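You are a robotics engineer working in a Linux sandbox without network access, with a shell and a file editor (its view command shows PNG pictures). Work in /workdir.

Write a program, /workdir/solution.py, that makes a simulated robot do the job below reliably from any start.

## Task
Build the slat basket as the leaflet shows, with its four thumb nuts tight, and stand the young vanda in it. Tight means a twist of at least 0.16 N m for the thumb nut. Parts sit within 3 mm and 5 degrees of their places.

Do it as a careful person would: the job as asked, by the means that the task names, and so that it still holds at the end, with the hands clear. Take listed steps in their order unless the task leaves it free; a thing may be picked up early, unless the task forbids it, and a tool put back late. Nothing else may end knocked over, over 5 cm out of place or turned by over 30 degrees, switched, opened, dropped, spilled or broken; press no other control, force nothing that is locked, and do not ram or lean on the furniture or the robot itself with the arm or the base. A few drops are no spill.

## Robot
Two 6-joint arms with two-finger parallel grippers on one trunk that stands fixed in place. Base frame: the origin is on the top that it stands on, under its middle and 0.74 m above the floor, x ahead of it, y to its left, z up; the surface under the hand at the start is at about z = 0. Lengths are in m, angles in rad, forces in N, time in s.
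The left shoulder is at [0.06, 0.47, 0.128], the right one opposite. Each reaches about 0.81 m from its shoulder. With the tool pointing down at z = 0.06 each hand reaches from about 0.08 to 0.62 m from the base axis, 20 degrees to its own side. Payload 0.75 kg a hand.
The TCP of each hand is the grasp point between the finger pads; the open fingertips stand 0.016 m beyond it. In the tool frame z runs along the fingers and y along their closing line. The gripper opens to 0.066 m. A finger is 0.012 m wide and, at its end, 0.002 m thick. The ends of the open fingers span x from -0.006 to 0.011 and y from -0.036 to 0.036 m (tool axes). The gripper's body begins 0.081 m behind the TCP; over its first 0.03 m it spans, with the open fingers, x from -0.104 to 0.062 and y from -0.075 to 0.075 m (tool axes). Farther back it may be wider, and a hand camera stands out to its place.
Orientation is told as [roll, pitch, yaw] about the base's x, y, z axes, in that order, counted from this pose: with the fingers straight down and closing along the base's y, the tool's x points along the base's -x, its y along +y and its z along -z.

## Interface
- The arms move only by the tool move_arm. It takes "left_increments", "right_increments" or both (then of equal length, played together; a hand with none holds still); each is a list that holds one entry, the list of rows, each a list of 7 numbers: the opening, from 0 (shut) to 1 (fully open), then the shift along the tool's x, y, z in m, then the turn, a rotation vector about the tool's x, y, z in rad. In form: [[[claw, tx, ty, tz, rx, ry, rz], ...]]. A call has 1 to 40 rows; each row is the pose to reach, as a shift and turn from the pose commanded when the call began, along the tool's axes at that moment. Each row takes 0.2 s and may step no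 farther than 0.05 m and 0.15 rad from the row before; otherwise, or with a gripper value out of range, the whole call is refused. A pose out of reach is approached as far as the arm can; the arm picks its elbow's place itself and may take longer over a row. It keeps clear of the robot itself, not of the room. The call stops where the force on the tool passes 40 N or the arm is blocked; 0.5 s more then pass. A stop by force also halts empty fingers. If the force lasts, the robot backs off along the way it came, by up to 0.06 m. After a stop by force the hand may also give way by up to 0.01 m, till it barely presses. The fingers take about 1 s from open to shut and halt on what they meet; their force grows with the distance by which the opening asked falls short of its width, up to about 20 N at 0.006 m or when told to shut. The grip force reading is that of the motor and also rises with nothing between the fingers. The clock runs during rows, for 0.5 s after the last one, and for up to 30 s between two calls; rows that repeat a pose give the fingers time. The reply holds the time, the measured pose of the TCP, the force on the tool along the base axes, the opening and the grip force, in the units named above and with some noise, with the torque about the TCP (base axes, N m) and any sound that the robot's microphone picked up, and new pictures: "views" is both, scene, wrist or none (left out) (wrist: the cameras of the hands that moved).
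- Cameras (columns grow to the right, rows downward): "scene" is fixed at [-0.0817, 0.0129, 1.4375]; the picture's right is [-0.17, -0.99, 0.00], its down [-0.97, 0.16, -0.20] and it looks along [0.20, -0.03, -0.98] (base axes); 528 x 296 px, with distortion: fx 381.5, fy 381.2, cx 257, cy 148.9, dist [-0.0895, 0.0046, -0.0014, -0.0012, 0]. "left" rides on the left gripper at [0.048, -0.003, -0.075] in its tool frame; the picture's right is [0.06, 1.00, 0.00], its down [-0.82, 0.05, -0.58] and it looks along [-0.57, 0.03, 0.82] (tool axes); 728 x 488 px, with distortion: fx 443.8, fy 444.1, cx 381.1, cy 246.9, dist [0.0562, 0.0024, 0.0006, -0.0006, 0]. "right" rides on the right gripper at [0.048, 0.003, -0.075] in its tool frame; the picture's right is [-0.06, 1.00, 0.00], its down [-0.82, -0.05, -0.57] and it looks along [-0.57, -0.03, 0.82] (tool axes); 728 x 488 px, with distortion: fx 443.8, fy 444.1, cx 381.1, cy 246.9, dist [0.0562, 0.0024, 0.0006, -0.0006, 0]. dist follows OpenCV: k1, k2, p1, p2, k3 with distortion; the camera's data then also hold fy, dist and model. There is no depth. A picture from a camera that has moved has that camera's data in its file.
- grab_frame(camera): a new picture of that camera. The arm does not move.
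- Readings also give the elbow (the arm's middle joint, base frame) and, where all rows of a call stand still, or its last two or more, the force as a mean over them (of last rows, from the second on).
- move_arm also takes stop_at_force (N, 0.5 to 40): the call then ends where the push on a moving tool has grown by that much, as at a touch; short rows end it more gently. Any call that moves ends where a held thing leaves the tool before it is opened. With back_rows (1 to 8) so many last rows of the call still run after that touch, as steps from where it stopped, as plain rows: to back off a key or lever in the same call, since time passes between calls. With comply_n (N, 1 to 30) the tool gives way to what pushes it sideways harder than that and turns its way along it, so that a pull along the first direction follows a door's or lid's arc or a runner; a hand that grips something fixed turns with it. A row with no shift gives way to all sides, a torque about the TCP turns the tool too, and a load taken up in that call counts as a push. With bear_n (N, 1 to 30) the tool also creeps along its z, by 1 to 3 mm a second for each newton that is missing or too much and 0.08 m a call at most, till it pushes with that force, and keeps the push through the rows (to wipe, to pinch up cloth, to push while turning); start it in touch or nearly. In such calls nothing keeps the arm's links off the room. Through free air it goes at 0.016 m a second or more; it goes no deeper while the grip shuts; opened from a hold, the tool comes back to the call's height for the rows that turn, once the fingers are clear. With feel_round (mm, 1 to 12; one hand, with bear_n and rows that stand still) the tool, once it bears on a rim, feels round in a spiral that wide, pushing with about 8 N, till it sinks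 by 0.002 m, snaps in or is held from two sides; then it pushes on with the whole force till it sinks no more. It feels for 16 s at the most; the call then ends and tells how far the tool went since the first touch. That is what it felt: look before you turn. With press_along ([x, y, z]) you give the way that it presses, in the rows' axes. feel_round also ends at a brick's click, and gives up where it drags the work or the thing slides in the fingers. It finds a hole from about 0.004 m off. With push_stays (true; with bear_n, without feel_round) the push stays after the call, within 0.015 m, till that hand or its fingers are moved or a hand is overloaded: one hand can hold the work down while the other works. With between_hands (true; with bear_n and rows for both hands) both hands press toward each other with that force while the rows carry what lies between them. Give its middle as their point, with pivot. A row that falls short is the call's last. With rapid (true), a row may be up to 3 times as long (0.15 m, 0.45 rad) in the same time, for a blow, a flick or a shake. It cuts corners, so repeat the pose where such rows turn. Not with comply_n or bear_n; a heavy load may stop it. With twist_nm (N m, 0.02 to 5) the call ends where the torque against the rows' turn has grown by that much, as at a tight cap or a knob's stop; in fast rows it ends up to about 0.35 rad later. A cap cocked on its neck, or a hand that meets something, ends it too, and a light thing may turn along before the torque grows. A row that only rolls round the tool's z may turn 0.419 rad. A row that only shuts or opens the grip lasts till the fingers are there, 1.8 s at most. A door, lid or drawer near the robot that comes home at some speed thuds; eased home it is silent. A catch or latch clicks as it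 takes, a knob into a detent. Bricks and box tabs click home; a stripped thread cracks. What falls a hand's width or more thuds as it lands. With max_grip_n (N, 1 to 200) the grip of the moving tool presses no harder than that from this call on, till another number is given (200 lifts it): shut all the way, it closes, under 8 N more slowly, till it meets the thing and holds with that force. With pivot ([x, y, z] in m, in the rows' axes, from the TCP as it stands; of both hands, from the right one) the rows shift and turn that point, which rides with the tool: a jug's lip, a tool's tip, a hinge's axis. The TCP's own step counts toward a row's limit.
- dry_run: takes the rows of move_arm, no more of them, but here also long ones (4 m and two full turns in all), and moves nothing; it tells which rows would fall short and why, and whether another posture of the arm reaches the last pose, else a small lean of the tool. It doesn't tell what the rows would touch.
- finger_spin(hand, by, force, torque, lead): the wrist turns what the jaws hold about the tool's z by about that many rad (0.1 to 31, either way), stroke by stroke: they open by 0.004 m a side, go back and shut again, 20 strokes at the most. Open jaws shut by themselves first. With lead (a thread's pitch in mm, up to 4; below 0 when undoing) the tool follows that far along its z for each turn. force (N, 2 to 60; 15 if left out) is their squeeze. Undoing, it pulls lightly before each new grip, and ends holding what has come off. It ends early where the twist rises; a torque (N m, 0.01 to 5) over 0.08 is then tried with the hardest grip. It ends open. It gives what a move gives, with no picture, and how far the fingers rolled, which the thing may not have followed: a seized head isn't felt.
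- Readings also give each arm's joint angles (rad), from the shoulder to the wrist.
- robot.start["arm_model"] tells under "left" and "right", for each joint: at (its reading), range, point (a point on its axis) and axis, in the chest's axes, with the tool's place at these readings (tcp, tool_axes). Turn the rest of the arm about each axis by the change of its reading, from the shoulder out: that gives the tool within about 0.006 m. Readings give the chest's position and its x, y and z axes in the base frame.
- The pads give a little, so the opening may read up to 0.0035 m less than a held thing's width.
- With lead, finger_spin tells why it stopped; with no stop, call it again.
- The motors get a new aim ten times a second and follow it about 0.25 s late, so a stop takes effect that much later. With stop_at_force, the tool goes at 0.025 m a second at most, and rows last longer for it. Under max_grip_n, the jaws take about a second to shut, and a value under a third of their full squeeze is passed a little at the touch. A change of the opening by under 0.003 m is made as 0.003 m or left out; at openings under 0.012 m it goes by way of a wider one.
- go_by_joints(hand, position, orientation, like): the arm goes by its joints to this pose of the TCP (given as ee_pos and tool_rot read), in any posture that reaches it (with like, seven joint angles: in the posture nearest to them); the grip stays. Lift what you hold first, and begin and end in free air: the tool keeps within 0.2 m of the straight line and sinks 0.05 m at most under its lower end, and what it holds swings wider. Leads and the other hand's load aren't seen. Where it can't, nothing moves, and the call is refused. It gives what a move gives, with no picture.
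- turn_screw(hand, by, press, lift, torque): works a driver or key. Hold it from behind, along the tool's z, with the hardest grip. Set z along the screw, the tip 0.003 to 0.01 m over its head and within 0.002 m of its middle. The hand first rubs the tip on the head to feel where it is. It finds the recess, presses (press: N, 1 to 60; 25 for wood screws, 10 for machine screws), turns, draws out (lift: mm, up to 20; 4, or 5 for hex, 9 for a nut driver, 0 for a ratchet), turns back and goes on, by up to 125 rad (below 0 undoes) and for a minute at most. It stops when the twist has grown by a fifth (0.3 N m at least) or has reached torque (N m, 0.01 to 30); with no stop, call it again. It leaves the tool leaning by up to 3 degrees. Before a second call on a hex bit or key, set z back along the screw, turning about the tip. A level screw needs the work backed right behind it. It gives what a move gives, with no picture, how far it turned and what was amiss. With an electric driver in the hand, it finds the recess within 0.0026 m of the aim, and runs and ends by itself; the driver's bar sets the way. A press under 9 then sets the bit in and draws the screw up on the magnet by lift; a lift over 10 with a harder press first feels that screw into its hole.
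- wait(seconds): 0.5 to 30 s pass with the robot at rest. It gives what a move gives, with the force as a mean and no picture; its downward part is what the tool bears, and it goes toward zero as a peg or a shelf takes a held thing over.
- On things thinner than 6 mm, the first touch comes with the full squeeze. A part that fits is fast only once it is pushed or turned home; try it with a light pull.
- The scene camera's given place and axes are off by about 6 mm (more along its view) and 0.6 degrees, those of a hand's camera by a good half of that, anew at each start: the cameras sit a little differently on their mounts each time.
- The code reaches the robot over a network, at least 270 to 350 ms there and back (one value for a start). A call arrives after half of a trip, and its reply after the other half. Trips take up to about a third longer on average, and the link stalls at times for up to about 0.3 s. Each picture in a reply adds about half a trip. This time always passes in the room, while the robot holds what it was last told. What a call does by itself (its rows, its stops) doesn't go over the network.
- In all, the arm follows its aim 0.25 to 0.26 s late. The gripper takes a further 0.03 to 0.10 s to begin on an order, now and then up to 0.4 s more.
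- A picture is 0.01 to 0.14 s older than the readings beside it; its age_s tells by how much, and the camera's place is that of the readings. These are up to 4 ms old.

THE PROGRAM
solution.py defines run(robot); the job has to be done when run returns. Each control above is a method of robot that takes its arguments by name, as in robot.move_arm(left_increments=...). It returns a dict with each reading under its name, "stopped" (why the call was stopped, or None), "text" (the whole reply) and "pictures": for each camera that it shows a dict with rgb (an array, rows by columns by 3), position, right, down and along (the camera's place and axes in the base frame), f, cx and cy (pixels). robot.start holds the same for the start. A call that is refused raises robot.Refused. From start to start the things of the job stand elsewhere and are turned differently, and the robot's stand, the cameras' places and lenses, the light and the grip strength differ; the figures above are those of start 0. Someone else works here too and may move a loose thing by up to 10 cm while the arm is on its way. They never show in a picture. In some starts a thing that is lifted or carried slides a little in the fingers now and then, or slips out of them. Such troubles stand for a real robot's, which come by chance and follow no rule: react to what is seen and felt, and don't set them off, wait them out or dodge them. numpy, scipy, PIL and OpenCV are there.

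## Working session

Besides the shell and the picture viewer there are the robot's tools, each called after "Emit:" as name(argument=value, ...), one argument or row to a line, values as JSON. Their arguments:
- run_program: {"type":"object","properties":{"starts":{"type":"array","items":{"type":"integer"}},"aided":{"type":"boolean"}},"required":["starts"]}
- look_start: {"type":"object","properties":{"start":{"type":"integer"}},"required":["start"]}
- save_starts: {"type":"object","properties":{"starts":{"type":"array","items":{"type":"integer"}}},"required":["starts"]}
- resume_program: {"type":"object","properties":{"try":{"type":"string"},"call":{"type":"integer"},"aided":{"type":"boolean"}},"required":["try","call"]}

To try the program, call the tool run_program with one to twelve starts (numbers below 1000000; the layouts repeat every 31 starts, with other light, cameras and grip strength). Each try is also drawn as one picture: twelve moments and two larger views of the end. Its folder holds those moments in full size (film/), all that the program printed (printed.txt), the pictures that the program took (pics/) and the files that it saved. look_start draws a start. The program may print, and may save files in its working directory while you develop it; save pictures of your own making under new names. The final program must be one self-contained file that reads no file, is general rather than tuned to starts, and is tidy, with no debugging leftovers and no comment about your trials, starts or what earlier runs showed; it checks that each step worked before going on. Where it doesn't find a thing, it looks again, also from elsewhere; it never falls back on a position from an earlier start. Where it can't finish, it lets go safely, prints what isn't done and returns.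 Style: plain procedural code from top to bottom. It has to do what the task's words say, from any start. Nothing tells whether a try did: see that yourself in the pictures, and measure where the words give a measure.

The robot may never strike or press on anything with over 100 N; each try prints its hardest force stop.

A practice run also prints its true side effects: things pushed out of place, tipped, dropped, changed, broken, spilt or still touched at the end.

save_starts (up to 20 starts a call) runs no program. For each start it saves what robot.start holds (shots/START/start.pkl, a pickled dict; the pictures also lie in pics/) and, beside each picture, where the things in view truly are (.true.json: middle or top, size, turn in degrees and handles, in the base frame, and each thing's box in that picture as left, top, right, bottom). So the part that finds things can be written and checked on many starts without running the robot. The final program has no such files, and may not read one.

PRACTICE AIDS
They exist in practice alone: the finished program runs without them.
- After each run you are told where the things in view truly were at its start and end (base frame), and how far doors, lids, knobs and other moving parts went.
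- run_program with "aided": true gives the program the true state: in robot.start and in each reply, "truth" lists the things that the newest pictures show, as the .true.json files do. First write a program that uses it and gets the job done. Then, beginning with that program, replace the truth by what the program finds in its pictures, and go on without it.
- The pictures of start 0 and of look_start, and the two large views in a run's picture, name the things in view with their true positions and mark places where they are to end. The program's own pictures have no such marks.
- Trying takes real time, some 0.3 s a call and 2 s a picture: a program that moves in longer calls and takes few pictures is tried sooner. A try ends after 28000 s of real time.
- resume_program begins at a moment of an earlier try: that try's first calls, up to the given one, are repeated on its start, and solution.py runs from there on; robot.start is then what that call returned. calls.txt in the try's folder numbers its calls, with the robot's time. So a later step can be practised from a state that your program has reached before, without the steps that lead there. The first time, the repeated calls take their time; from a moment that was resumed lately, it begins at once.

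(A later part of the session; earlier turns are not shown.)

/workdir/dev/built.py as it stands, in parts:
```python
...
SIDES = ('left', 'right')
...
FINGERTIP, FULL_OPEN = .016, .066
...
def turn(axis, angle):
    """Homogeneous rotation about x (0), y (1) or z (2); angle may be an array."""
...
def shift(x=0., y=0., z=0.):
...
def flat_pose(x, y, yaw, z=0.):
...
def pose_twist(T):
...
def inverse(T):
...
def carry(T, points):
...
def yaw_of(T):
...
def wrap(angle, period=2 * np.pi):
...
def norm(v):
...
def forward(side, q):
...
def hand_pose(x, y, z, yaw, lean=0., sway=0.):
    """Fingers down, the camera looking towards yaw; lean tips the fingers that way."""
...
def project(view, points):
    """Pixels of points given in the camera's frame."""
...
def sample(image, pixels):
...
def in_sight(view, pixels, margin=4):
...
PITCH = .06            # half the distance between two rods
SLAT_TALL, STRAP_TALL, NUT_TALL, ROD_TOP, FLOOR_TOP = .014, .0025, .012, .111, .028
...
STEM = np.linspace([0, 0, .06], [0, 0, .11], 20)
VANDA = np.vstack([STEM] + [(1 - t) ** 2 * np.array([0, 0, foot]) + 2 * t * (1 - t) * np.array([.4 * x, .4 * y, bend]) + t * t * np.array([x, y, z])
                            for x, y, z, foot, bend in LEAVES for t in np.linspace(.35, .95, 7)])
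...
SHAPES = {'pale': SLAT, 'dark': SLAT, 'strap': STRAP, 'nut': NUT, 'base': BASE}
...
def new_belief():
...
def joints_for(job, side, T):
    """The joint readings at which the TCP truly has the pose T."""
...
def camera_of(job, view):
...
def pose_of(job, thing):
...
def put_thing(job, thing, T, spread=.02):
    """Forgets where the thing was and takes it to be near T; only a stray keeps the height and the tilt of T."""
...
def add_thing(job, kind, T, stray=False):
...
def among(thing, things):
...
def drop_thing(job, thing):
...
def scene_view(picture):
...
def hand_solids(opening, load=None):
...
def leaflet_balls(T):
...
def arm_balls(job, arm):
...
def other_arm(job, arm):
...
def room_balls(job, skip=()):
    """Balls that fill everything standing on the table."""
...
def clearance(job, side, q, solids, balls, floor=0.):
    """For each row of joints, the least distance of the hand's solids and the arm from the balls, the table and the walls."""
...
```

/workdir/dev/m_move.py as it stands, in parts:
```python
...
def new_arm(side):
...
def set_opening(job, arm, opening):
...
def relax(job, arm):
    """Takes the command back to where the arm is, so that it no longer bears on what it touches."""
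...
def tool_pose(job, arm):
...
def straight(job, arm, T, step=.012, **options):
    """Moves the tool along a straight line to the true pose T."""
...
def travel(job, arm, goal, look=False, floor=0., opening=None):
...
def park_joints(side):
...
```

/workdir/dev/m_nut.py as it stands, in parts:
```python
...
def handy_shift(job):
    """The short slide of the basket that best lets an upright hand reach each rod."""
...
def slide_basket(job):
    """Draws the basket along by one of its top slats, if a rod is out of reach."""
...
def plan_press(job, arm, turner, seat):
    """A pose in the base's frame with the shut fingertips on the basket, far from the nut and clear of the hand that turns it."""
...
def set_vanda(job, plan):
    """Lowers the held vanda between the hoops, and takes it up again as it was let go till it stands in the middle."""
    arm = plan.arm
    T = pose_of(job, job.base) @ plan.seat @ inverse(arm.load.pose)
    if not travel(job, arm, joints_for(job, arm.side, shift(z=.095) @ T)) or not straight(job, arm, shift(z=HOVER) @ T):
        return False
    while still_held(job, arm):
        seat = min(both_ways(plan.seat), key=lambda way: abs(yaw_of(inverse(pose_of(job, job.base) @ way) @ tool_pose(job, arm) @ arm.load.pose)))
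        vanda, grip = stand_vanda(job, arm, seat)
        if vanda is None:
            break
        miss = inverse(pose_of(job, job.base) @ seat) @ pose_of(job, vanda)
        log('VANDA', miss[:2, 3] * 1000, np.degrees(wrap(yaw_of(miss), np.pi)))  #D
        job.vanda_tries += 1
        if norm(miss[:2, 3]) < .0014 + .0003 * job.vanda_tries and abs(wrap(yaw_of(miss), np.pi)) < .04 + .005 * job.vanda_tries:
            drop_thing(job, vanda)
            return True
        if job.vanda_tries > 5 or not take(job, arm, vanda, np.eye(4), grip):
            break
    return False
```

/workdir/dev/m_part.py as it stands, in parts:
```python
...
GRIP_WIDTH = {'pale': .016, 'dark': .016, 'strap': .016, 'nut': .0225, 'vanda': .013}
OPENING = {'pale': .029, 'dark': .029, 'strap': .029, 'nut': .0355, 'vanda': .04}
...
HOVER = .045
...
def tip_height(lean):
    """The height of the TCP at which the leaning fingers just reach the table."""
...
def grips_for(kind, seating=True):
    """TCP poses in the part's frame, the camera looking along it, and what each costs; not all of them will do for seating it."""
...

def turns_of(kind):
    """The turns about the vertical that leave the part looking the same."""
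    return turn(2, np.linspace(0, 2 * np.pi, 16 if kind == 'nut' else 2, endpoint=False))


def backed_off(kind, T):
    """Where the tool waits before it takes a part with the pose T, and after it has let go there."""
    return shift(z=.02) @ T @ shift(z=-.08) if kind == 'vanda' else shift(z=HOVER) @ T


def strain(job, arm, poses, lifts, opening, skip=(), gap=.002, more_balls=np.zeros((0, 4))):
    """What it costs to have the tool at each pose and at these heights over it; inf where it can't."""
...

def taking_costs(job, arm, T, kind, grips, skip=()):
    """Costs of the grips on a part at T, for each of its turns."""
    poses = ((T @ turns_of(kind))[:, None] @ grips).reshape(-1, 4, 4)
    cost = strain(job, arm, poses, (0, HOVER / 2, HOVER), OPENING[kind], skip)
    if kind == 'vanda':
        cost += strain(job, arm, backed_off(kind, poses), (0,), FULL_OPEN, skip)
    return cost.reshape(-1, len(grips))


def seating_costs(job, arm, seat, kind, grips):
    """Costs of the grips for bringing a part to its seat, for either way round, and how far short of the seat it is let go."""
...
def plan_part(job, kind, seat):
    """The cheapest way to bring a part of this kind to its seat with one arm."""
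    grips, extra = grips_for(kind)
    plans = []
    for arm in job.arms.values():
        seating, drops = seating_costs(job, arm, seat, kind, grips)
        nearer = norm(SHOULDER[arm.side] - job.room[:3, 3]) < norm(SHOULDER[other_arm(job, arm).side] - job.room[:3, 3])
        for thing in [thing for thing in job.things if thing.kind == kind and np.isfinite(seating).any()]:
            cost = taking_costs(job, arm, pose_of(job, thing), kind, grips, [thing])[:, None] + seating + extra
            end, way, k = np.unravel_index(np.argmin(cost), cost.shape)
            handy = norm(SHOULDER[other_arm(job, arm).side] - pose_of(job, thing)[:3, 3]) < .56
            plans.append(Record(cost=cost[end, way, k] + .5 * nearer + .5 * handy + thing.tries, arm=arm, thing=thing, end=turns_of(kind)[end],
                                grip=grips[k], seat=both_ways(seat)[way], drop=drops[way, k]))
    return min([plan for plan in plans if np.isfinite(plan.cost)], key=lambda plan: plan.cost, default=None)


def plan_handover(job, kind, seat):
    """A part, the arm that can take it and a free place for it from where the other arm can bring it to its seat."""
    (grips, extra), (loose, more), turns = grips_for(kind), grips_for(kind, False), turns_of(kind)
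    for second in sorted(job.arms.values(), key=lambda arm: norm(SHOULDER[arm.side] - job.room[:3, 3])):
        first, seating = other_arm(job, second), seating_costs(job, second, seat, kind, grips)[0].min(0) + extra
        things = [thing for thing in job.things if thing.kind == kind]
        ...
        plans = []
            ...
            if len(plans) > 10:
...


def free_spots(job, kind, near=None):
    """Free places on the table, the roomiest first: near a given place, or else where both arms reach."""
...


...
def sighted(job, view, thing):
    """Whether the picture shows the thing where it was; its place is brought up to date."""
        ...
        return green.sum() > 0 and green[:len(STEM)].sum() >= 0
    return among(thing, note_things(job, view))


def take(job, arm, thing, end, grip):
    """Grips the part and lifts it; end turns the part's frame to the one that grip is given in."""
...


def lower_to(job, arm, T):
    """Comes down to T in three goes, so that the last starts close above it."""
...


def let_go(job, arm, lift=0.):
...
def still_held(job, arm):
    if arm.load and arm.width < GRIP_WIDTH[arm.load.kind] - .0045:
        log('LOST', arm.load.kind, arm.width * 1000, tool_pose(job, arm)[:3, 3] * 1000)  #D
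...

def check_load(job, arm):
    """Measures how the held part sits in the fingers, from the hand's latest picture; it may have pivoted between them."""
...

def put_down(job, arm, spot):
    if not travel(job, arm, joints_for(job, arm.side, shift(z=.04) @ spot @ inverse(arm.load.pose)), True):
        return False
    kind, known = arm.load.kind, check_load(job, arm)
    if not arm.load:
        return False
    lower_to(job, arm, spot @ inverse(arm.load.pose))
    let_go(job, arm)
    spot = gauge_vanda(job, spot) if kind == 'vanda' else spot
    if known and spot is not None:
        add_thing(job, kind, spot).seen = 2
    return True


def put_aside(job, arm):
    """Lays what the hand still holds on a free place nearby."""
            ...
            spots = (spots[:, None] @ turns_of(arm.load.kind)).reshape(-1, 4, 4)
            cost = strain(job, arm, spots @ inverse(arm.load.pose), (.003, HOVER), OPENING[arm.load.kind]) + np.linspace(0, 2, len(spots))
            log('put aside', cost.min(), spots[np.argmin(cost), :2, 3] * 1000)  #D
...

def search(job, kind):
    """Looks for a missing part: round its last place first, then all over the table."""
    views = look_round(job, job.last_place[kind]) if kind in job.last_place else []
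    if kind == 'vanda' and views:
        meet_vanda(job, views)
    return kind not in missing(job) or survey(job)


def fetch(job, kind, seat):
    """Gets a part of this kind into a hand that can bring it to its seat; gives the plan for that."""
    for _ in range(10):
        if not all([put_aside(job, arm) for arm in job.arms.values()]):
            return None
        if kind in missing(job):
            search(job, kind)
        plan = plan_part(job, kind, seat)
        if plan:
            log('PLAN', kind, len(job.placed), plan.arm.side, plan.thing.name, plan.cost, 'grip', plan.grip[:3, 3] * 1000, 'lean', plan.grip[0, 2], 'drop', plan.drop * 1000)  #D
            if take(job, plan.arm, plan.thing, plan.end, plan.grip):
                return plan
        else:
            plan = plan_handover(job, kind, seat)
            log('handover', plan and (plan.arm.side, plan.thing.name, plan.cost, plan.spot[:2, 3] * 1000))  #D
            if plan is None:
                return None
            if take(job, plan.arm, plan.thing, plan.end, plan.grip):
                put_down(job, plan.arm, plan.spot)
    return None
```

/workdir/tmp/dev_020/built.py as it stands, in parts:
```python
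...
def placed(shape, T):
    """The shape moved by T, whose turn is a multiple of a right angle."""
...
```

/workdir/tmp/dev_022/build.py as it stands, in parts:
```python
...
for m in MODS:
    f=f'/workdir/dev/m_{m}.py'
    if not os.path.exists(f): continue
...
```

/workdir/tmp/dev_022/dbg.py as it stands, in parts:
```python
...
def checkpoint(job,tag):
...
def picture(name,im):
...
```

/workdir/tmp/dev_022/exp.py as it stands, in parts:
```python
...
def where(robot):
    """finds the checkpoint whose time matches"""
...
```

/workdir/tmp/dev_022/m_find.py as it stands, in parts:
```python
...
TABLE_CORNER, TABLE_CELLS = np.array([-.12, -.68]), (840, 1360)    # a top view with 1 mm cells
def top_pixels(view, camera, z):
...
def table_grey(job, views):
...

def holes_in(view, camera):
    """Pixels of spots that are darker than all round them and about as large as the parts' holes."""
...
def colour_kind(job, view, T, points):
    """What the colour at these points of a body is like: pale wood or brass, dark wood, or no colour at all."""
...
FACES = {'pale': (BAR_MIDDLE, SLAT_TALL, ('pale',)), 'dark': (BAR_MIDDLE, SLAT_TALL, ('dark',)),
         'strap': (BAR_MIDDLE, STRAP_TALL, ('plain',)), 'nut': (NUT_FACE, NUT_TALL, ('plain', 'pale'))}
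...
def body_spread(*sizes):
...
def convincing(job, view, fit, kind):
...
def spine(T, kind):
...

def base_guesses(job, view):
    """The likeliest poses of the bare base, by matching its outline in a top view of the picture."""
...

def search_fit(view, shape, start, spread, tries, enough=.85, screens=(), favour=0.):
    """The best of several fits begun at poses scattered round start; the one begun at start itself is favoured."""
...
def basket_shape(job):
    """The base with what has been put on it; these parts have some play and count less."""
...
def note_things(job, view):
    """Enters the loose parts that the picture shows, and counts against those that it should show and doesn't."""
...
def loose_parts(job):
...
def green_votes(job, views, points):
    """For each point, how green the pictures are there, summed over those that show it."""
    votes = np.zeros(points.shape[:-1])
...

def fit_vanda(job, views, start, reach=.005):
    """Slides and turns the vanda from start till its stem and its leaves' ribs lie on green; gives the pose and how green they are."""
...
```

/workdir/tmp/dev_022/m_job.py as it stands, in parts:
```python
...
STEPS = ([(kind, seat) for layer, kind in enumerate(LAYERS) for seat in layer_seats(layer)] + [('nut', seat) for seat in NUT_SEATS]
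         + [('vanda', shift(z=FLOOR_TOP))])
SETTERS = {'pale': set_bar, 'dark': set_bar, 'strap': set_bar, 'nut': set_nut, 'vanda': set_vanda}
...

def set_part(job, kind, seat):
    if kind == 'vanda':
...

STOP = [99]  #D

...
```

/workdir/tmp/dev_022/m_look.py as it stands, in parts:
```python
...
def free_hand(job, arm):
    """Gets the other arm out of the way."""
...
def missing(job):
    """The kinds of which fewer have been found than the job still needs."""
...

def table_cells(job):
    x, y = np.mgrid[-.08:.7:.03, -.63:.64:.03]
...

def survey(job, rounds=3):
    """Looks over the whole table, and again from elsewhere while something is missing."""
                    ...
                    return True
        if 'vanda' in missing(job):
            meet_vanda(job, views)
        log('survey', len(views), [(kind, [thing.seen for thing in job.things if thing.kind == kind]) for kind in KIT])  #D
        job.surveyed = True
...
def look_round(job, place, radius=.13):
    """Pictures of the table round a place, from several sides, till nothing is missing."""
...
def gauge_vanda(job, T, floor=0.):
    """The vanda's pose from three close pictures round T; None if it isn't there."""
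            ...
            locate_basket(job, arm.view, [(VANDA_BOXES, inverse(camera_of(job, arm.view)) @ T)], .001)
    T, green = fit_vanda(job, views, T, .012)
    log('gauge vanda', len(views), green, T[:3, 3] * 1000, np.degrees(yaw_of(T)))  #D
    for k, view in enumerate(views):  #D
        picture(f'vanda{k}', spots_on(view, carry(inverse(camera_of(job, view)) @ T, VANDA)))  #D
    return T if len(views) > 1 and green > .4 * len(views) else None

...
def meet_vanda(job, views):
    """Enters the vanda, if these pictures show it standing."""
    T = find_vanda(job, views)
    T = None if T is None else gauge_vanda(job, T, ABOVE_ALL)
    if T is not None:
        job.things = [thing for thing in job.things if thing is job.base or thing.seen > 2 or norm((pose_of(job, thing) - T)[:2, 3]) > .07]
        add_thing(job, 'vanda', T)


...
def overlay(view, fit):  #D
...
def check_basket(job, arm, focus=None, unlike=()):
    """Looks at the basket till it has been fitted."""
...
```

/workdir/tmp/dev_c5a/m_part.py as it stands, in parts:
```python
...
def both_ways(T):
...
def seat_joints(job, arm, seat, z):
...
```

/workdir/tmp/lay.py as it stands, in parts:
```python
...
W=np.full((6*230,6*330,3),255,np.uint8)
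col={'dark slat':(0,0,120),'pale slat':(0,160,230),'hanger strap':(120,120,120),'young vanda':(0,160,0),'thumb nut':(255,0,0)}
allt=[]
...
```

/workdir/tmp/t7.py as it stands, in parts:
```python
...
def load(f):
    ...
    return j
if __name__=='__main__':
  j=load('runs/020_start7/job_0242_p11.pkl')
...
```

```bash
cd /workdir; python3 - <<'EOF'
def sub(f,a,b):
    s=open(f).read(); assert s.count(a)==1,(f,a,s.count(a)); open(f,'w').write(s.replace(a,b))
def between(f,a,b,new):
    s=open(f).read(); i=s.index(a); j=s.index(b,i) if b else len(s); open(f,'w').write(s[:i]+new+s[j:])
F='dev/m_find.py'
between(F,"def base_guesses(","def search_fit(",'''def best_matches(image, pattern, count=4):
    """The poses at which a pattern, a function of the distances along and across, best matches a top view with 3 mm cells."""
    grid, yaws = np.dstack([*np.mgrid[-38:39, -38:39] * .003, np.zeros((77, 77))]), np.radians(np.arange(-90, 90, 4))
    kernels = [pattern(*np.abs(np.moveaxis(carry(turn(2, -yaw), grid), -1, 0))[:2]) for yaw in yaws]
    scores, poses = np.array([cv2.filter2D(np.float32(image), -1, np.float32(kernel)) for kernel in kernels]), []
    for _ in range(count):
        k, row, column = np.unravel_index(np.argmax(scores), scores.shape)
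        poses.append(flat_pose(*(TABLE_CORNER + np.array([row, column]) * .003 + .001), yaws[k]))
        scores[np.abs(wrap(yaws - yaws[k], np.pi)) < .3, max(row - 8, 0):row + 9, max(column - 8, 0):column + 9] = -1e9
    return poses


def base_pattern(x, y):
    wood = ((x < .075) & (np.abs(y - PITCH) < .009)) | ((x < .037) & (y < .075))
    return np.where(wood, 1 + 2. * (x > .04), -.8 * ((x < .088) & (y < .088)))


def base_guesses(job, view):
    """The likeliest poses of the bare base, by matching its outline in a top view of the picture."""
    pixels = top_pixels(view, camera_of(job, view), .02)[1::3, 1::3]
    red, green, blue = np.moveaxis(sample(view.rgb, pixels) / job.grey[view.side], -1, 0)
    wooden = np.clip((red - blue) / (red + .02) / .15 - 1.3, -1, 1)
    return best_matches(np.where(green - blue > .35 * (red - blue), wooden, -1) * in_sight(view, pixels), base_pattern)


''')
between(F,"def fit_vanda(",None,'''def fit_vanda(job, views, start, reach=.005, tilting=False):
    """Slides and turns the vanda from start till its stem and its leaves' ribs lie on green; gives the pose and how green they are."""
    fits = []
    for T in both_ways(start):
        for spread in np.geomspace(reach, .0003, 9 + 9 * tilting):
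            x, y, swing, spin, a, b = job.dice.normal(0, spread, (6, 160)) * (np.arange(160) > 0)
            middle, tilt = shift(*carry(T, STEM)[-1]), shift(z=.028) @ turn(0, 8 * a * tilting) @ turn(1, 8 * b * tilting) @ shift(z=-.028)
            poses = middle @ flat_pose(x, y, 8 * swing) @ inverse(middle) @ T @ turn(2, 15 * spin) @ tilt
            score = green_votes(job, views, carry(poses, VANDA)).mean(1)
            T = poses[np.argmax(score)]
        fits.append((T, score.max()))
    return max(fits, key=lambda fit: fit[1])


def find_vanda(job, views):
    """The pose of the vanda on the table, from its stem if it stands and from its leaves if it lies; None if the pictures don't agree on one."""
    x, y = np.mgrid[-.1:.7:.005, -.66:.66:.005]
    low, yaws = green_votes(job, views, np.dstack([x, y, .02 + 0 * x])), np.radians(np.arange(0, 360, 4))
    stem = np.mean([green_votes(job, views, np.dstack([x, y, z + 0 * x])) for z in np.linspace(.062, .13, 6)], 0)
    foot, crown = np.argmax(stem - .3 * np.maximum(low, 0)), np.argmax(cv2.GaussianBlur(np.maximum(low, 0), (0, 0), 4))
    standing = flat_pose(x.flat[foot], y.flat[foot], yaws)
    lying = (flat_pose(x.flat[crown], y.flat[crown], yaws)[:, None] @ shift(x=-.15, z=.0316) @ turn(1, 1.71) @ turn(2, yaws[:45:4])).reshape(-1, 4, 4)
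    starts = [poses[np.argmax(green_votes(job, views, carry(poses, VANDA)).sum(1))] for poses in (standing, lying)]
    T, green = max([fit_vanda(job, views, start, reach) for start, reach in zip(starts, (.005, .02))], key=lambda fit: fit[1])
    return T if green > .6 else None


# ---------------------------------------------------------------- finding a part that has fallen on its side or on another

HALF_SECTION = {'pale': (.008, .007), 'dark': (.008, .007), 'strap': (.008, .00125), 'nut': (.0105, .006)}    # half width, half height


def odd_cells(job, views):
    """A top view of how much the pictures differ from the bare table, where nothing known stands."""
    odd, count = 0, 0
    for view in views:
        pixels = top_pixels(view, camera_of(job, view), .008)[1::3, 1::3]
        rgb, seen = sample(view.rgb, pixels), in_sight(view, pixels)
        odd, count = odd + seen * np.clip(norm(np.log((rgb + 12.) / (cv2.medianBlur(rgb, 21) + 12.))) / .2 - .5, 0, 1), count + seen
    free, balls, cells = np.zeros(odd.shape, np.uint8), room_balls(job), table_cells(job)
    for value, discs in ((1, np.c_[cells, np.full(len(cells), .04)]), (0, balls[balls[:, 2] < .04])):
        for x, y, _, radius in (discs - [*TABLE_CORNER, 0, -.003]) / .003:
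            cv2.circle(free, (round(y), round(x)), round(radius), value, -1)
    return free * odd / (count + .3)


def fit_stray(job, view, kind, starts, spread, tries):
    """The best fit of a part in any posture near these poses; None unless it is convincing."""
    back, middle = inverse(camera_of(job, view)), np.c_[.6 * FACES[kind][0], np.full(len(FACES[kind][0]), HALF_SECTION[kind][1])]
    screens = [(basket_shape(job)[1], back @ pose_of(job, job.base))]
    fits = filter(None, [search_fit(view, SHAPES[kind], back @ T, spread, tries, screens=screens) for T in starts])
    fits = [fit for fit in fits if fit.count > .2 * len(SHAPES[kind][0]) and colour_kind(job, view, fit.T, middle) in FACES[kind][2]]
    fit = max(fits, key=lambda fit: fit.support, default=None)
    log('   stray fit', *(fit and (fit.count, fit.support, (inverse(back) @ fit.T)[:3, 3] * 1000, (inverse(back) @ fit.T)[:3, 2] * 100) or ()))  #D
    return fit if fit and fit.support > (.8 if kind == 'nut' else .62) else None


def meet_stray(job, views, kind):
    """Enters a part that these pictures show lying on its side or propped on another."""
    wide, tall = HALF_SECTION[kind]
    length, found = .01 if kind == 'nut' else .075, []
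    lies = np.array([shift(z=wide) @ turn(0, -np.pi / 2 - .11 * (kind == 'strap')) @ shift(z=-tall), shift(z=.007)])
    for guess in best_matches(odd_cells(job, views), lambda x, y: 1.3 * ((x < length) & (y < .007)) - .3 * ((x < length + .012) & (y < .024))):
        line = np.c_[spine(guess, kind), np.full(14, .008)]
        seen = [carry(inverse(camera_of(job, view)), line) for view in views]
        shown = [in_sight(view, project(view, points)).mean() - norm(points).mean() for view, points in zip(views, seen)]
        for view in [views[k] for k in np.argsort(shown)[-2:]]:
            fit = fit_stray(job, view, kind, (both_ways(guess)[:, None] @ lies).reshape(-1, 4, 4), body_spread(.004, .003, .003, .08, .05, .05), 6)
            found += [(fit.support, camera_of(job, view) @ fit.T)] if fit else []
    found = [(support, T) for support, T in found if not any(thing.kind == kind and norm((pose_of(job, thing) - T)[:3, 3]) < .012 for thing in job.things)]
    if found:
        add_thing(job, kind, max(found, key=lambda item: item[0])[1], stray=True)
''')
# colour_kind for a tilted body needs no change; table_cells moves to m_find
L='dev/m_look.py'
s=open(L).read(); i=s.index("def table_cells("); j=s.index("def survey("); cells=s[i:j]; open(L,'w').write(s[:i]+s[j:])
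sub(F,"def holes_in(",cells+"def holes_in(")
sub(L,"""        if 'vanda' in missing(job):
            meet_vanda(job, views)
        log('survey'""","""        for kind in missing(job):
            if kind == 'vanda':
                meet_vanda(job, views)
            elif job.surveyed and views:
                meet_stray(job, views, kind)
        log('survey'""")
sub(L,"""    T, green = fit_vanda(job, views, T, .012)
""","""    T, green = fit_vanda(job, views, T, .012)
    if green < .6 * len(views):
        T, green = max((T, green + .1 * len(views)), fit_vanda(job, views, T, .03, True), key=lambda fit: fit[1])
""")
sub(L,"green > .4 * len(views) else None","green > .5 * len(views) else None")
sub(L,"log('gauge vanda', len(views), green, T[:3, 3] * 1000, np.degrees(yaw_of(T)))","log('gauge vanda', len(views), green, T[:3, 3] * 1000, np.degrees(yaw_of(T)), T[:3, 2] * 100)")
sub(L,'''    """Enters the vanda, if these pictures show it standing."""
    T = find_vanda(job, views)
''','''    """Enters the vanda, if these pictures show it."""
    T = find_vanda(job, views) if views else None
''')
sub(L,"        add_thing(job, 'vanda', T)\n","        add_thing(job, 'vanda', T, stray=True)\n")
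P='dev/m_part.py'
sub(P,"def turns_of(kind):",'''def on_side(job, thing):
    return abs(pose_of(job, thing)[2, 2]) < .6


def moving_grips(job, thing):
    """Grips for moving a part on the table, their costs, and the pose over its new place in which it is let go.
    One that lies on its side is let go tipped so far that it falls the rest of the way onto its foot."""
    if not on_side(job, thing):
        return *grips_for(thing.kind, False), np.eye(4)
    if thing.kind == 'vanda':
        yaw, lean = (a.ravel() for a in np.meshgrid(np.arange(16) * np.pi / 16, [-1.2, -1.05, -.9, .9, 1.05, 1.2]))
        return hand_pose(0., 0., .075, yaw, lean) @ shift(x=-.002), np.abs(lean), np.eye(4)
    wide, tall = HALF_SECTION[thing.kind]
    offsets = {'nut': [.0015], 'strap': [-.046, .046]}.get(thing.kind, [-.02, .02, -.046, .046])
    offset, yaw, lean = (a.ravel() for a in np.meshgrid(offsets, [0, np.pi], [0, -.15, .15, -.3, .3]))
    grips = shift(z=tall) @ turn(0, np.pi / 2) @ turn(2, yaw) @ hand_pose(offset, 0., .005 - wide + tip_height(lean), 0., lean)
    return grips, 4 * np.abs(lean) + 15 * np.abs(offset + .02), shift(z=.025) @ turn(0, -.58) @ shift(z=-tall)


def turns_of(kind):''')
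sub(P,"    return shift(z=.02) @ T @ shift(z=-.08) if kind == 'vanda' else shift(z=HOVER) @ T\n",
      "    return T @ shift(z=-.09) if kind == 'vanda' or T[2, 2] > -.66 else shift(z=HOVER) @ T\n")
sub(P,"def taking_costs(job, arm, T, kind, grips, skip=()):","def taking_costs(job, arm, T, kind, grips, skip=(), gap=.002):")
sub(P,"(0, HOVER / 2, HOVER), OPENING[kind], skip)","(0, HOVER / 2, HOVER), OPENING[kind], skip, gap)")
sub(P,"if thing.kind == kind and np.isfinite(seating).any()]:","if thing.kind == kind and not on_side(job, thing) and np.isfinite(seating).any()]:")
sub(P,"grip=grips[k], seat=both_ways(seat)[way], drop=drops[way, k]))","grip=grips[k], rest=np.eye(4), seat=both_ways(seat)[way], drop=drops[way, k]))")
between(P,"def plan_handover(","def free_spots(",'''def plan_move(job, things, seat, later):
    """One of the things, an arm that can take it and a free place for it, from where an arm can later bring it to the seat."""
    kind, takings, plans = things[0].kind, [], []
    (grips, extra), turns = grips_for(kind), turns_of(kind)
    seatings = [(arm, seating_costs(later, arm, seat, kind, grips)[0].min(0) + extra) for arm in job.arms.values()]
    for thing in things:
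        loose, more, rest = moving_grips(job, thing)
        takings += [(taking_costs(job, arm, pose_of(job, thing), kind, loose, [thing]) + more + thing.tries, arm, thing, loose, rest) for arm in job.arms.values()]
    takings = sorted([taking for taking in takings if np.isfinite(taking[0]).any()], key=lambda taking: taking[0].min())[:3]
    for spot in np.vstack([free_spots(job, kind), free_spots(job, kind, pose_of(job, takings[0][2])[:2, 3])]) if takings else []:
        onward = min([(taking_costs(later, arm, spot, kind, grips) + cost).min() for arm, cost in seatings if np.isfinite(cost).any()], default=np.inf)
        for cost, arm, thing, loose, rest in takings if np.isfinite(onward) else []:
            cost = cost[:, None] + taking_costs(job, arm, spot, kind, rest @ loose) + onward
            end, way, k = np.unravel_index(np.argmin(cost), cost.shape)
            if np.isfinite(cost.min()):
                plans.append(Record(cost=cost.min(), arm=arm, thing=thing, end=turns[end], grip=loose[k], rest=rest, spot=spot @ turns[way]))
        if len(plans) > 12:
            break
    return min(plans, key=lambda plan: plan.cost, default=None)


''')
sub(P,"""    return among(thing, note_things(job, view))
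""","""    if not thing.stray:
        return among(thing, note_things(job, view))
    fit = fit_stray(job, view, thing.kind, [pose_of(job, thing)], body_spread(.003, .003, .003, .04, .03, .03), 14)
    if fit:
        picture('stray', overlay(view, fit))  #D
        put_thing(job, thing, camera_of(job, view) @ fit.T)
    return bool(fit)
""")
between(P,"def take(job","def lower_to(",'''def take(job, plan):
    """Grips the part and lifts it; the plan's end turns the part's frame to the one that its grip is given in."""
    arm, thing, kind = plan.arm, plan.thing, plan.thing.kind
    free_hand(job, arm)
    thing.tries += 1
    was = pose_of(job, thing)  #D
    if not travel(job, arm, joints_for(job, arm.side, backed_off(kind, pose_of(job, thing) @ plan.end @ plan.grip)), True, opening=FULL_OPEN):
        return False
    found = sighted(job, arm.view, thing)
    log('take', arm.side, kind, thing.name, found, pose_twist(inverse(was) @ pose_of(job, thing))[[0, 1, 5]] * 1000)  #D
    if not found:
        drop_thing(job, thing)
        return False
    T, arm.opening = pose_of(job, thing) @ plan.end @ plan.grip, OPENING[kind]
    flat_strap = kind == 'strap' and not thing.stray
    if not np.isfinite(strain(job, arm, T[None], (0, HOVER / 2), arm.opening, [thing], 0.)[0]) or not lower_to(job, arm, shift(z=-.001 * flat_strap) @ T):
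        straight(job, arm, backed_off(kind, T))
        return False
    if flat_strap:
        relax(job, arm)
    set_opening(job, arm, 0.)
    width = 2 * HALF_SECTION[kind][1] if kind != 'vanda' and on_side(job, thing) else GRIP_WIDTH[kind]
    arm.load = Record(kind=kind, pose=inverse(tool_pose(job, arm)) @ pose_of(job, thing) @ plan.end, width=width, rest=plan.rest)
    arm.load.pose[1, 3] = inverse(plan.grip)[1, 3]
    log('gripped', arm.width * 1000)  #D
    drop_thing(job, thing)
    if abs(arm.width + .001 - width) > .003:
        let_go(job, arm)
        return False
    straight(job, arm, shift(z=HOVER) @ tool_pose(job, arm), look=True)
    return check_load(job, arm)


''')
sub(P,"arm.width < GRIP_WIDTH[arm.load.kind] - .0045:","arm.width < arm.load.width - .0045:")
between(P,"def put_down(","def put_aside(",'''def put_down(job, arm, spot):
    if not travel(job, arm, joints_for(job, arm.side, shift(z=.04) @ spot @ arm.load.rest @ inverse(arm.load.pose)), True):
        return False
    kind, known = arm.load.kind, check_load(job, arm)
    if not arm.load:
        return False
    lower_to(job, arm, spot @ arm.load.rest @ inverse(arm.load.pose))
    let_go(job, arm)
    spot = gauge_vanda(job, spot) if kind == 'vanda' else spot
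    if known and spot is not None:
        add_thing(job, kind, spot, stray=kind == 'vanda').seen = 2
    return True


''')
sub(P,"cost = strain(job, arm, spots @ inverse(arm.load.pose),","cost = strain(job, arm, spots @ arm.load.rest @ inverse(arm.load.pose),")
between(P,"def search(job",None,'''def search(job, kind):
    """Looks for a missing part round its last place, and all over the table once no other of its kind is left."""
    views = look_round(job, job.last_place[kind]) if kind in job.last_place else []
    if kind == 'vanda':
        meet_vanda(job, views)
    elif kind in missing(job) and views:
        meet_stray(job, views, kind)
    if not any(thing.kind == kind for thing in job.things):
        survey(job)


def move_part(job, things, seat, later):
    """Lays one of the things where it is better to take; false if there is no way to."""
    plan = plan_move(job, things, seat, later) if things else None
    log('move', plan and (plan.arm.side, plan.thing.name, plan.cost, plan.spot[:2, 3] * 1000))  #D
    if plan and take(job, plan):
        put_down(job, plan.arm, plan.spot)
    return bool(plan)


def fetch(job, kind, seat):
    """Gets a part of this kind into a hand that can bring it to its seat; gives the plan for that."""
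    for _ in range(10):
        if not all([put_aside(job, arm) for arm in job.arms.values()]):
            return None
        if kind in missing(job):
            search(job, kind)
        plan = plan_part(job, kind, seat)
        if plan:
            log('PLAN', kind, len(job.placed), plan.arm.side, plan.thing.name, plan.cost, 'grip', plan.grip[:3, 3] * 1000, 'axis', plan.grip[:3, 2] * 100, 'drop', plan.drop * 1000)  #D
            if take(job, plan):
                return plan
        elif not move_part(job, [thing for thing in job.things if thing.kind == kind], seat, job):
            break
    return None
''')
N='dev/m_nut.py'
sub(N,"take(job, arm, vanda, np.eye(4), grip):","take(job, Record(arm=arm, thing=vanda, end=np.eye(4), grip=grip, rest=np.eye(4))):")
sub(N,"""        if norm(miss[:2, 3]) < .0014 + .0003 * job.vanda_tries and abs(wrap(yaw_of(miss), np.pi)) < .04 + .005 * job.vanda_tries:
""","""        if miss[2, 2] < .99:
            break
        if norm(miss[:2, 3]) < .0014 + .0003 * job.vanda_tries and abs(wrap(yaw_of(miss), np.pi)) < .04 + .005 * job.vanda_tries:
""")
J='dev/m_job.py'
between(J,"def set_part(","STOP = [99]",'''def clear_corners(job):
    """Moves the parts that the growing basket would shut in to free places."""
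    later = Record(**{**vars(job), 'placed': STEPS[:12]})
    for thing in loose_parts(job):
        costs = [taking_costs(later, arm, pose_of(job, thing), thing.kind, grips_for(thing.kind, False)[0], loose_parts(job), .006) for arm in job.arms.values()]
        if among(thing, job.things) and not thing.tries and not np.isfinite(costs).any() and all([put_aside(job, arm) for arm in job.arms.values()]):
            log('cornered', thing.kind, thing.name, pose_of(job, thing)[:2, 3] * 1000)  #D
            move_part(job, [thing], [seat for kind, seat in STEPS if kind == thing.kind][-1], later)
            later.things = job.things


def next_step(job):
    """Of the lowest open seats, one that a part can be brought to directly."""
    steps = [(kind, seat) for kind, seat in STEPS if not any(np.allclose(seat, done) for _, done in job.placed)]
    level = [step for step in steps if step[1][2, 3] == steps[0][1][2, 3]]
    return next((step for step in level if len(level) > 1 and plan_part(job, *step)), level[0])


def set_part(job, kind, seat):
    if kind == 'vanda':
        for thing in [thing for thing in job.things if thing.kind == kind]:
            T = gauge_vanda(job, pose_of(job, thing))
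            drop_thing(job, thing) if T is None else put_thing(job, thing, T)
    for _ in range(7):
        if not all([put_aside(job, arm) for arm in job.arms.values()]):
            break
        if not job.base_known and not any(check_basket(job, arm) for arm in sorted(job.arms.values(), key=lambda arm: arm.parked)):
            break
        plan = fetch(job, kind, seat)
        if plan and SETTERS[kind](job, plan):
            job.placed.append((kind, seat))
            return True
        if plan is None or job.stuck:
            break
    return False


def build(job):
    while len(job.placed) < len(STEPS):
        checkpoint(job, f'p{len(job.placed)}')  #D
        if len(job.placed) >= STOP[0]:  #D
            return  #D
        if len(job.placed) in (0, 2, 4, 6):
            clear_corners(job)
        if len(job.placed) == 12:
            slide_basket(job)
        if not set_part(job, *next_step(job)):
            print('Not done: part', len(job.placed) + 1)
            return
    checkpoint(job, f'p{len(job.placed)}')  #D


''')
EOF
python3 dev/build.py | grep -v 'unused local'; cat dev/tu.py
cat > tmp/mock2.py <<'EOF'
# planner over all layouts: perfect kinematics, places from the saved truth
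import sys; sys.path.insert(0,'/workdir/dev')
import json,pickle,time,m_job,m_part,m_look,m_move,m_nut,m_find,m_rods; from m_job import *
for m in (m_job,m_part,m_look,m_move,m_nut,m_find,m_rods): m.log=lambda *a:None
K={'dark slat':'dark','pale slat':'pale','hanger strap':'strap','young vanda':'vanda','thumb nut':'nut'}
def mkjob(s):
    st=pickle.load(open(f'/workdir/shots/{s}/start.pkl','rb'))
    job=Record(arms={side:new_arm(side) for side in SIDES},things=[],placed=[],grey={},last_place={},surveyed=True,base_known=True,stuck=False,vanda_tries=0,dice=np.random.default_rng(1),names=0,t=0)
    job.mean,job.cover=new_belief(); sc=scene_view(st['pictures']['scene']); job.grey['scene']=table_grey(job,[sc])
    seen=[]
    for c in ['scene','left','right']:
        for t in json.load(open(f'/workdir/shots/{s}/pics/000_{c}.true.json'))['things']:
            if t['centre'] not in [u['centre'] for u in seen]: seen.append(t)
    g=[g for g in base_guesses(job,sc) if abs(g[0,3]-.353)<.035]
    if not g: return None
    g=g[0]; g[0,3]=.355
    job.base=add_thing(job,'base',g); job.room=shift(*g[:2,3]); job.leaflet=np.array([.188,0]); job.leaflet_balls=leaflet_balls(job.room@shift(*job.leaflet))
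    for t in seen: add_thing(job,K[t['name']],flat_pose(*t['centre'][:2],np.radians(t['yaw'])))
    for sd,a in job.arms.items(): a.q=park_joints(sd); a.command=a.q+a.sag; a.parked=True
    return job
def fake_rows(job,arm,commands,*a,**o):
    arm.command=commands[-1]; arm.q=arm.command-arm.sag-arm.edge*arm.play; arm.parked=False; job.t+=.2*len(commands)+.9; return None
m_move.play_rows=fake_rows
def fake_move(job,things,seat,later):
    p=plan_move(job,things,seat,later) if things else None
    if p: out.append(f'M{p.thing.kind}{"" if later is job else "C"}:{p.arm.side[0]}{p.cost:.1f}'); put_thing(job,p.thing,p.spot)
    elif things: out.append(f'NOMOVE{"" if later is job else "C"} '+str([(t.kind,(job.mean[t.slot]*1000).round()) for t in things]))
    return bool(p)
m_job.move_part=fake_move
if __name__=='__main__':
  for s in map(int,sys.argv[1:]):
    job=mkjob(s); t0=time.time(); out=[]
    if job is None: print(s,'no base'); continue
    b0=(job.mean[job.base.slot]*1000).round()
    while len(job.placed)<19:
        n=len(job.placed)
        if n in (0,2,4,6): clear_corners(job)
        if n==12:
            sl=handy_shift(job); put_thing(job,job.base,sl@pose_of(job,job.base)); out.append(f'slide{(sl[:2,3]*1000).round()}')
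        kind,seat=next_step(job)
        things=[t for t in job.things if t.kind==kind]
        if not things: add_thing(job,kind,free_spots(job,kind)[0]); things=job.things[-1:]; out.append('+')
        p=plan_part(job,kind,seat)
        if p is None and fake_move(job,things,seat,job): p=plan_part(job,kind,seat)
        if p is None: out.append(f'FAIL{n}'); drop_thing(job,things[0]); job.placed.append((kind,seat)); continue
        arm=p.arm; free_hand(job,arm); ok=travel(job,arm,joints_for(job,arm.side,backed_off(kind,pose_of(job,p.thing)@p.end@p.grip)),opening=FULL_OPEN)
        drop_thing(job,p.thing); arm.load=Record(kind=kind,pose=inverse(p.grip)); arm.opening=0; arm.width=.016
        if kind=='vanda':
            straight(job,arm,shift(z=HOVER)@pose_of(job,p.thing)@p.end@p.grip); q=joints_for(job,arm.side,shift(z=.095)@pose_of(job,job.base)@p.seat@p.grip)
        else: q=seat_joints(job,arm,p.seat,ROD_TOP); q[1]-=.028
        ok2=travel(job,arm,q); arm.load=None; ok3=True
        if kind=='nut':
            arm.q=joints_for(job,arm.side,shift(z=.006)@pose_of(job,job.base)@p.seat@p.grip); h=other_arm(job,arm); ok3=0
            for _ in range(4):
                sp=plan_press(job,h,arm,seat)
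                if sp is not None and travel(job,h,joints_for(job,h.side,shift(z=.03)@pose_of(job,job.base)@sp),opening=.0001): ok3=True; break
            arm.q=joints_for(job,arm.side,shift(z=.036)@pose_of(job,job.base)@p.seat@p.grip)
        job.placed.append((kind,seat))
        if not(ok and ok2 and ok3) or p.cost>5: out.append(f"{n}:{arm.side[0]}{p.cost:.1f}{'' if ok and ok2 and ok3 else (ok,ok2,ok3)}")
    print(s,b0,*out,'cpu',round(time.time()-t0),flush=True)
EOF
export OMP_NUM_THREADS=1 OPENBLAS_NUM_THREADS=1; (timeout 550 python3 tmp/mock2.py $(seq 0 2 30) > tmp/ma.txt 2>&1 & timeout 550 python3 tmp/mock2.py $(seq 1 2 30) > tmp/mb.txt 2>&1; wait); cat tmp/ma.txt tmp/mb.txt
```

```text
unused globals ['layer_seats', 'rod_shape']
twice []
2087 lines
# test utilities
import sys; sys.path.insert(0,'/workdir/dev')
import rec,glob,os,pickle,json,time; from sheet import sheet
import numpy as np,cv2
np.set_printoptions(suppress=True,linewidth=200,precision=2)
def truth(s):
    out=[]
    for c in('scene','left','right'):
        for t in json.load(open(f'/workdir/shots/{s%31}/pics/000_{c}.true.json'))['things']:
            if t['centre'] not in [u['centre'] for u in out]: out.append(t)
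    return out
def dots(im,uv,col=(0,255,255),r=1.):
    for u in uv:
        if abs(u).max()<3000: cv2.circle(im,(int(u[0]*16),int(u[1]*16)),int(r*16),col,-1 if r<2 else 1,cv2.LINE_AA,shift=4)
    return im
0 [355.  23.  35.] slide[-10. -10.] + + + cpu 24
2 [355. -13. -35.] MdarkC:r2.2 slide[0. 5.] + + + cpu 28
4 [355.  86.  35.] MdarkC:l1.1 Mpale:r0.0 slide[-15.  10.] Mstrap:r1.0 + + + cpu 30
6 no base
8 [355.  26.  35.] slide[-10. -10.] + + + cpu 26
10 [355.  23.  35.] Mpale:r3.1 slide[-10. -10.] + + + cpu 24
12 [355.  80.  35.] Mdark:r0.0 Mpale:r0.0 slide[-10.  20.] Mstrap:r1.3 + + + cpu 22
14 [355.  26.  35.] slide[-10. -10.] + + + cpu 21
16 [355. -67.  35.] MnutC:r0.3 + slide[-15. -30.] 14:r2.6(False, True, True) 15:r2.0(False, True, True) + + 18:r0.5(False, True, True) cpu 21
18 [355.  77.  35.] Mdark:r0.0 slide[-15.  20.] Mstrap:r1.3 Mnut:l2.1 + + + cpu 25
20 [355.  41. -35.] MdarkC:l0.5 MpaleC:l1.2 slide[-15. -15.] + + + 18:r0.9(False, True, True) cpu 28
22 [355.  38.  35.] Mpale:r1.4 slide[-20. -15.] + + + cpu 26
24 [355. -55. -35.] 6:r1.7(False, True, True) slide[-15.  35.] + + + cpu 26
26 [355. -61.  35.] slide[-20.  30.] + + + Mnut:l0.9 cpu 26
28 [ 355. -127.   35.] MpaleC:r2.1 Mpale:l0.0 slide[0. 0.] + + + cpu 20
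30 no base
1 [355.  26.  35.] slide[-10. -10.] + + + 18:r0.9(False, True, True) cpu 26
3 [355.  89.  35.] MdarkC:l1.0 MpaleC:r1.4 Mdark:r0.0 slide[-5. 15.] Mstrap:r1.0 + + + cpu 26
5 [355. -76. -35.] slide[-15. -20.] 14:r2.6(False, False, True) + + + 18:r0.5(True, False, True) cpu 22
7 [355. -64. 105.] MpaleC:r3.3 Mdark:l0.2 slide[-15.  30.] + + + 18:r0.9(False, True, True) cpu 34
9 [355. -70.  35.] Mpale:l0.0 slide[-25. -20.] Mnut:l2.8 14:r2.6(False, True, True) + 15:r2.0(False, True, True) + + cpu 26
11 [355.  -7.  35.] + slide[0. 0.] + + cpu 21
13 [355. 170. -35.] slide[0. 0.] + + + Mvanda:r0.6 18:l1.0(False, True, True) cpu 20
15 [355. -76. -35.] slide[-15. -20.] + + + cpu 20
17 [355.  26. -35.] slide[-10.  -5.] + + + cpu 23
19 [355.  38.  35.] MpaleC:l2.6 slide[-20. -15.] + Mnut:l2.2 + + cpu 28
21 [355.  23.  35.] NOMOVEC [('dark', array([ 557., -222.,  -52.]))] MnutC:l2.0 NOMOVEC [('dark', array([ 557., -222.,  -52.]))] NOMOVEC [('dark', array([ 557., -222.,  -52.]))] NOMOVEC [('dark', array([ 557., -222.,  -52.]))] NOMOVE [('dark', array([ 557., -222.,  -52.]))] FAIL7 Mpale:r1.4 slide[-10. -10.] + + + cpu 29
23 [355.  32.  35.] MpaleC:l2.1 Mpale:r2.5 slide[ -5. -20.] + + + cpu 28
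25 [355.  26. -35.] MdarkC:l1.8 slide[-10.  -5.] + + + cpu 23
27 [355.  11. -35.] slide[0. 0.] + + + cpu 20
29 [355.  -4.  35.] slide[0. 0.] + + + cpu 23
```

```bash
cd /workdir; cat > tmp/t8.py <<'EOF'
import sys,runpy; sys.path.insert(0,'dev')
import m_move,m_plan; from m_job import *
old=m_plan.route
def route(job,arm,goal,floor=0.):
    p=old(job,arm,goal,floor)
    if p is None:
        solids=hand_solids(max(arm.opening,arm.width),arm.load)
        e=[clearance(job,arm.side,np.array([arm.q,goal]),solids,b,floor)*1000 for b in (room_balls(job),arm_balls(job,other_arm(job,arm)))]
        print('  NOROUTE',len(job.placed),arm.side,'q',arm.q,'goal',goal,'tcp',forward(arm.side,np.array([arm.q,goal]))[:,:3,3].ravel()*1000,'ends',*e,'other parked',other_arm(job,arm).parked,'again',[old(job,arm,goal,floor) is not None for _ in range(3)])
    return p
m_move.route=route
sys.argv=['x']+sys.argv[1:]
runpy.run_path('tmp/mock2.py',run_name='__main__')
EOF
export OMP_NUM_THREADS=1 OPENBLAS_NUM_THREADS=1; (python3 tmp/t8.py 16 20 24 9 > tmp/ma.txt 2>&1 & python3 tmp/t8.py 5 13 1 7 > tmp/mb.txt 2>&1; wait); cat tmp/ma.txt tmp/mb.txt
```

```text
  NOROUTE 14 left q [-1.2  0.7  0.8  0.4  1.4  1.9] goal [-0.4 -0.1  1.4 -0.1  2.1 -0.4] tcp [361.8 -36.  142.5 300.  360.  330. ] ends [ 5.8 40. ] [40. 40.] other parked True again [False, False, False]
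  NOROUTE 14 right q [ 0.4 -0.1  1.4  0.1  2.1  0.4] goal [ 1.3  0.6  1.3  0.   1.3 -1.9] tcp [ 300.  -360.   330.   209.5    9.    63.5] ends [40.  23.4] [ 40.  -30.9] other parked False again [False, False, False]
16 [355. -67.  35.] MnutC:r0.3 + slide[-15. -30.] 14:r2.6(False, True, True) + + cpu 24
  NOROUTE 18 right q [1.1 0.5 1.1 0.  1.5 1.1] goal [-0.  -0.1  1.9  0.4  1.6  0.9] tcp [ 279.4  -31.9  154.5  345.3 -400.3  180.2] ends [35.4 14.5] [40. 40.] other parked True again [True, True, True]
20 [355.  41. -35.] MdarkC:l0.5 MpaleC:l1.2 slide[-15. -15.] + + + 18:r0.9(False, True, True) cpu 28
  NOROUTE 6 right q [ 0.4 -0.1  1.4  0.1  2.1  0.4] goal [0.3 0.7 1.1 0.  1.5 0.3] tcp [ 300.  -360.   330.   532.  -312.8   64.1] ends [40.   2.6] [40. 40.] other parked True again [False, True, False]
24 [355. -55. -35.] 6:r1.7(False, True, True) slide[-15.  35.] + + + cpu 23
  NOROUTE 14 left q [-1.2  0.7  0.8  0.3  1.5  1.9] goal [-0.4 -0.1  1.4 -0.1  2.1 -0.4] tcp [351.8 -29.  142.8 300.  360.  330. ] ends [ 5.7 40. ] [40. 40.] other parked True again [False, False, False]
  NOROUTE 14 right q [ 0.4 -0.1  1.4  0.1  2.1  0.4] goal [1.4 0.5 1.4 0.  1.2 1. ] tcp [ 300.  -360.   330.   161.4    0.6   63.5] ends [40. 40.] [ 40.  -11.4] other parked False again [False, False, False]
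  NOROUTE 18 right q [1.  0.1 1.7 0.  1.3 0.9] goal [ 0.1  0.3  1.2 -0.   1.6  2.5] tcp [ 273.6 -152.   154.5  514.5 -437.4  190. ] ends [35.4 21.1] [40. 40.] other parked True again [True, False, False]
9 [355. -70.  35.] Mpale:l0.0 slide[-25. -20.] Mnut:l2.8 14:r2.6(False, True, True) + + + 18:r0.5(False, True, True) cpu 33
  NOROUTE 14 left q [-1.2  0.7  0.8  0.4  1.4  2. ] goal [-0.4 -0.1  1.4 -0.1  2.1 -0.4] tcp [366.  -36.7 142.6 300.  360.  330. ] ends [ 5.8 40. ] [40. 40.] other parked True again [False, False, False]
  NOROUTE 14 right q [ 0.4 -0.1  1.4  0.1  2.1  0.4] goal [1.6 0.8 0.9 0.  1.4 0.1] tcp [ 300.  -360.   330.    65.2   78.5   63.5] ends [40.  25.2] [40. 40.] other parked False again [False, False, False]
5 [355. -76. -35.] slide[-15. -20.] 14:r2.6(False, True, True) + + + cpu 23
  NOROUTE 18 left q [-1.   0.3  1.5  0.   1.4 -1. ] goal [-1.2  0.5  1.   0.   1.7 -1.6] tcp [294.4 112.1 154.5 221.8   0.8 190. ] ends [29.9 21.1] [40. 40.] other parked True again [True, False, False]
13 [355. 170. -35.] slide[0. 0.] + + + Mvanda:r0.6 18:l1.0(False, True, True) cpu 22
  NOROUTE 18 right q [1.1 0.4 1.2 0.  1.5 1. ] goal [-0.1  0.4  1.2  0.4  1.7  1.1] tcp [ 288.6  -46.   154.5  500.7 -431.2  180.2] ends [35.4 14.5] [40. 40.] other parked True again [True, False, True]
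1 [355.  26.  35.] slide[-10. -10.] + + + 18:r0.9(False, True, True) cpu 26
  NOROUTE 18 right q [1.  0.3 1.5 0.  1.4 0.9] goal [ 0.1  0.2  1.4 -0.1  1.5 -1.3] tcp [ 288.1  -99.8  154.5  478.1 -436.7  188.7] ends [35.4 12.4] [40. 40.] other parked True again [True, True, True]
7 [355. -64. 105.] MpaleC:r3.3 Mdark:l0.2 slide[-15.  30.] + + + 18:r0.9(False, True, True) cpu 33
```

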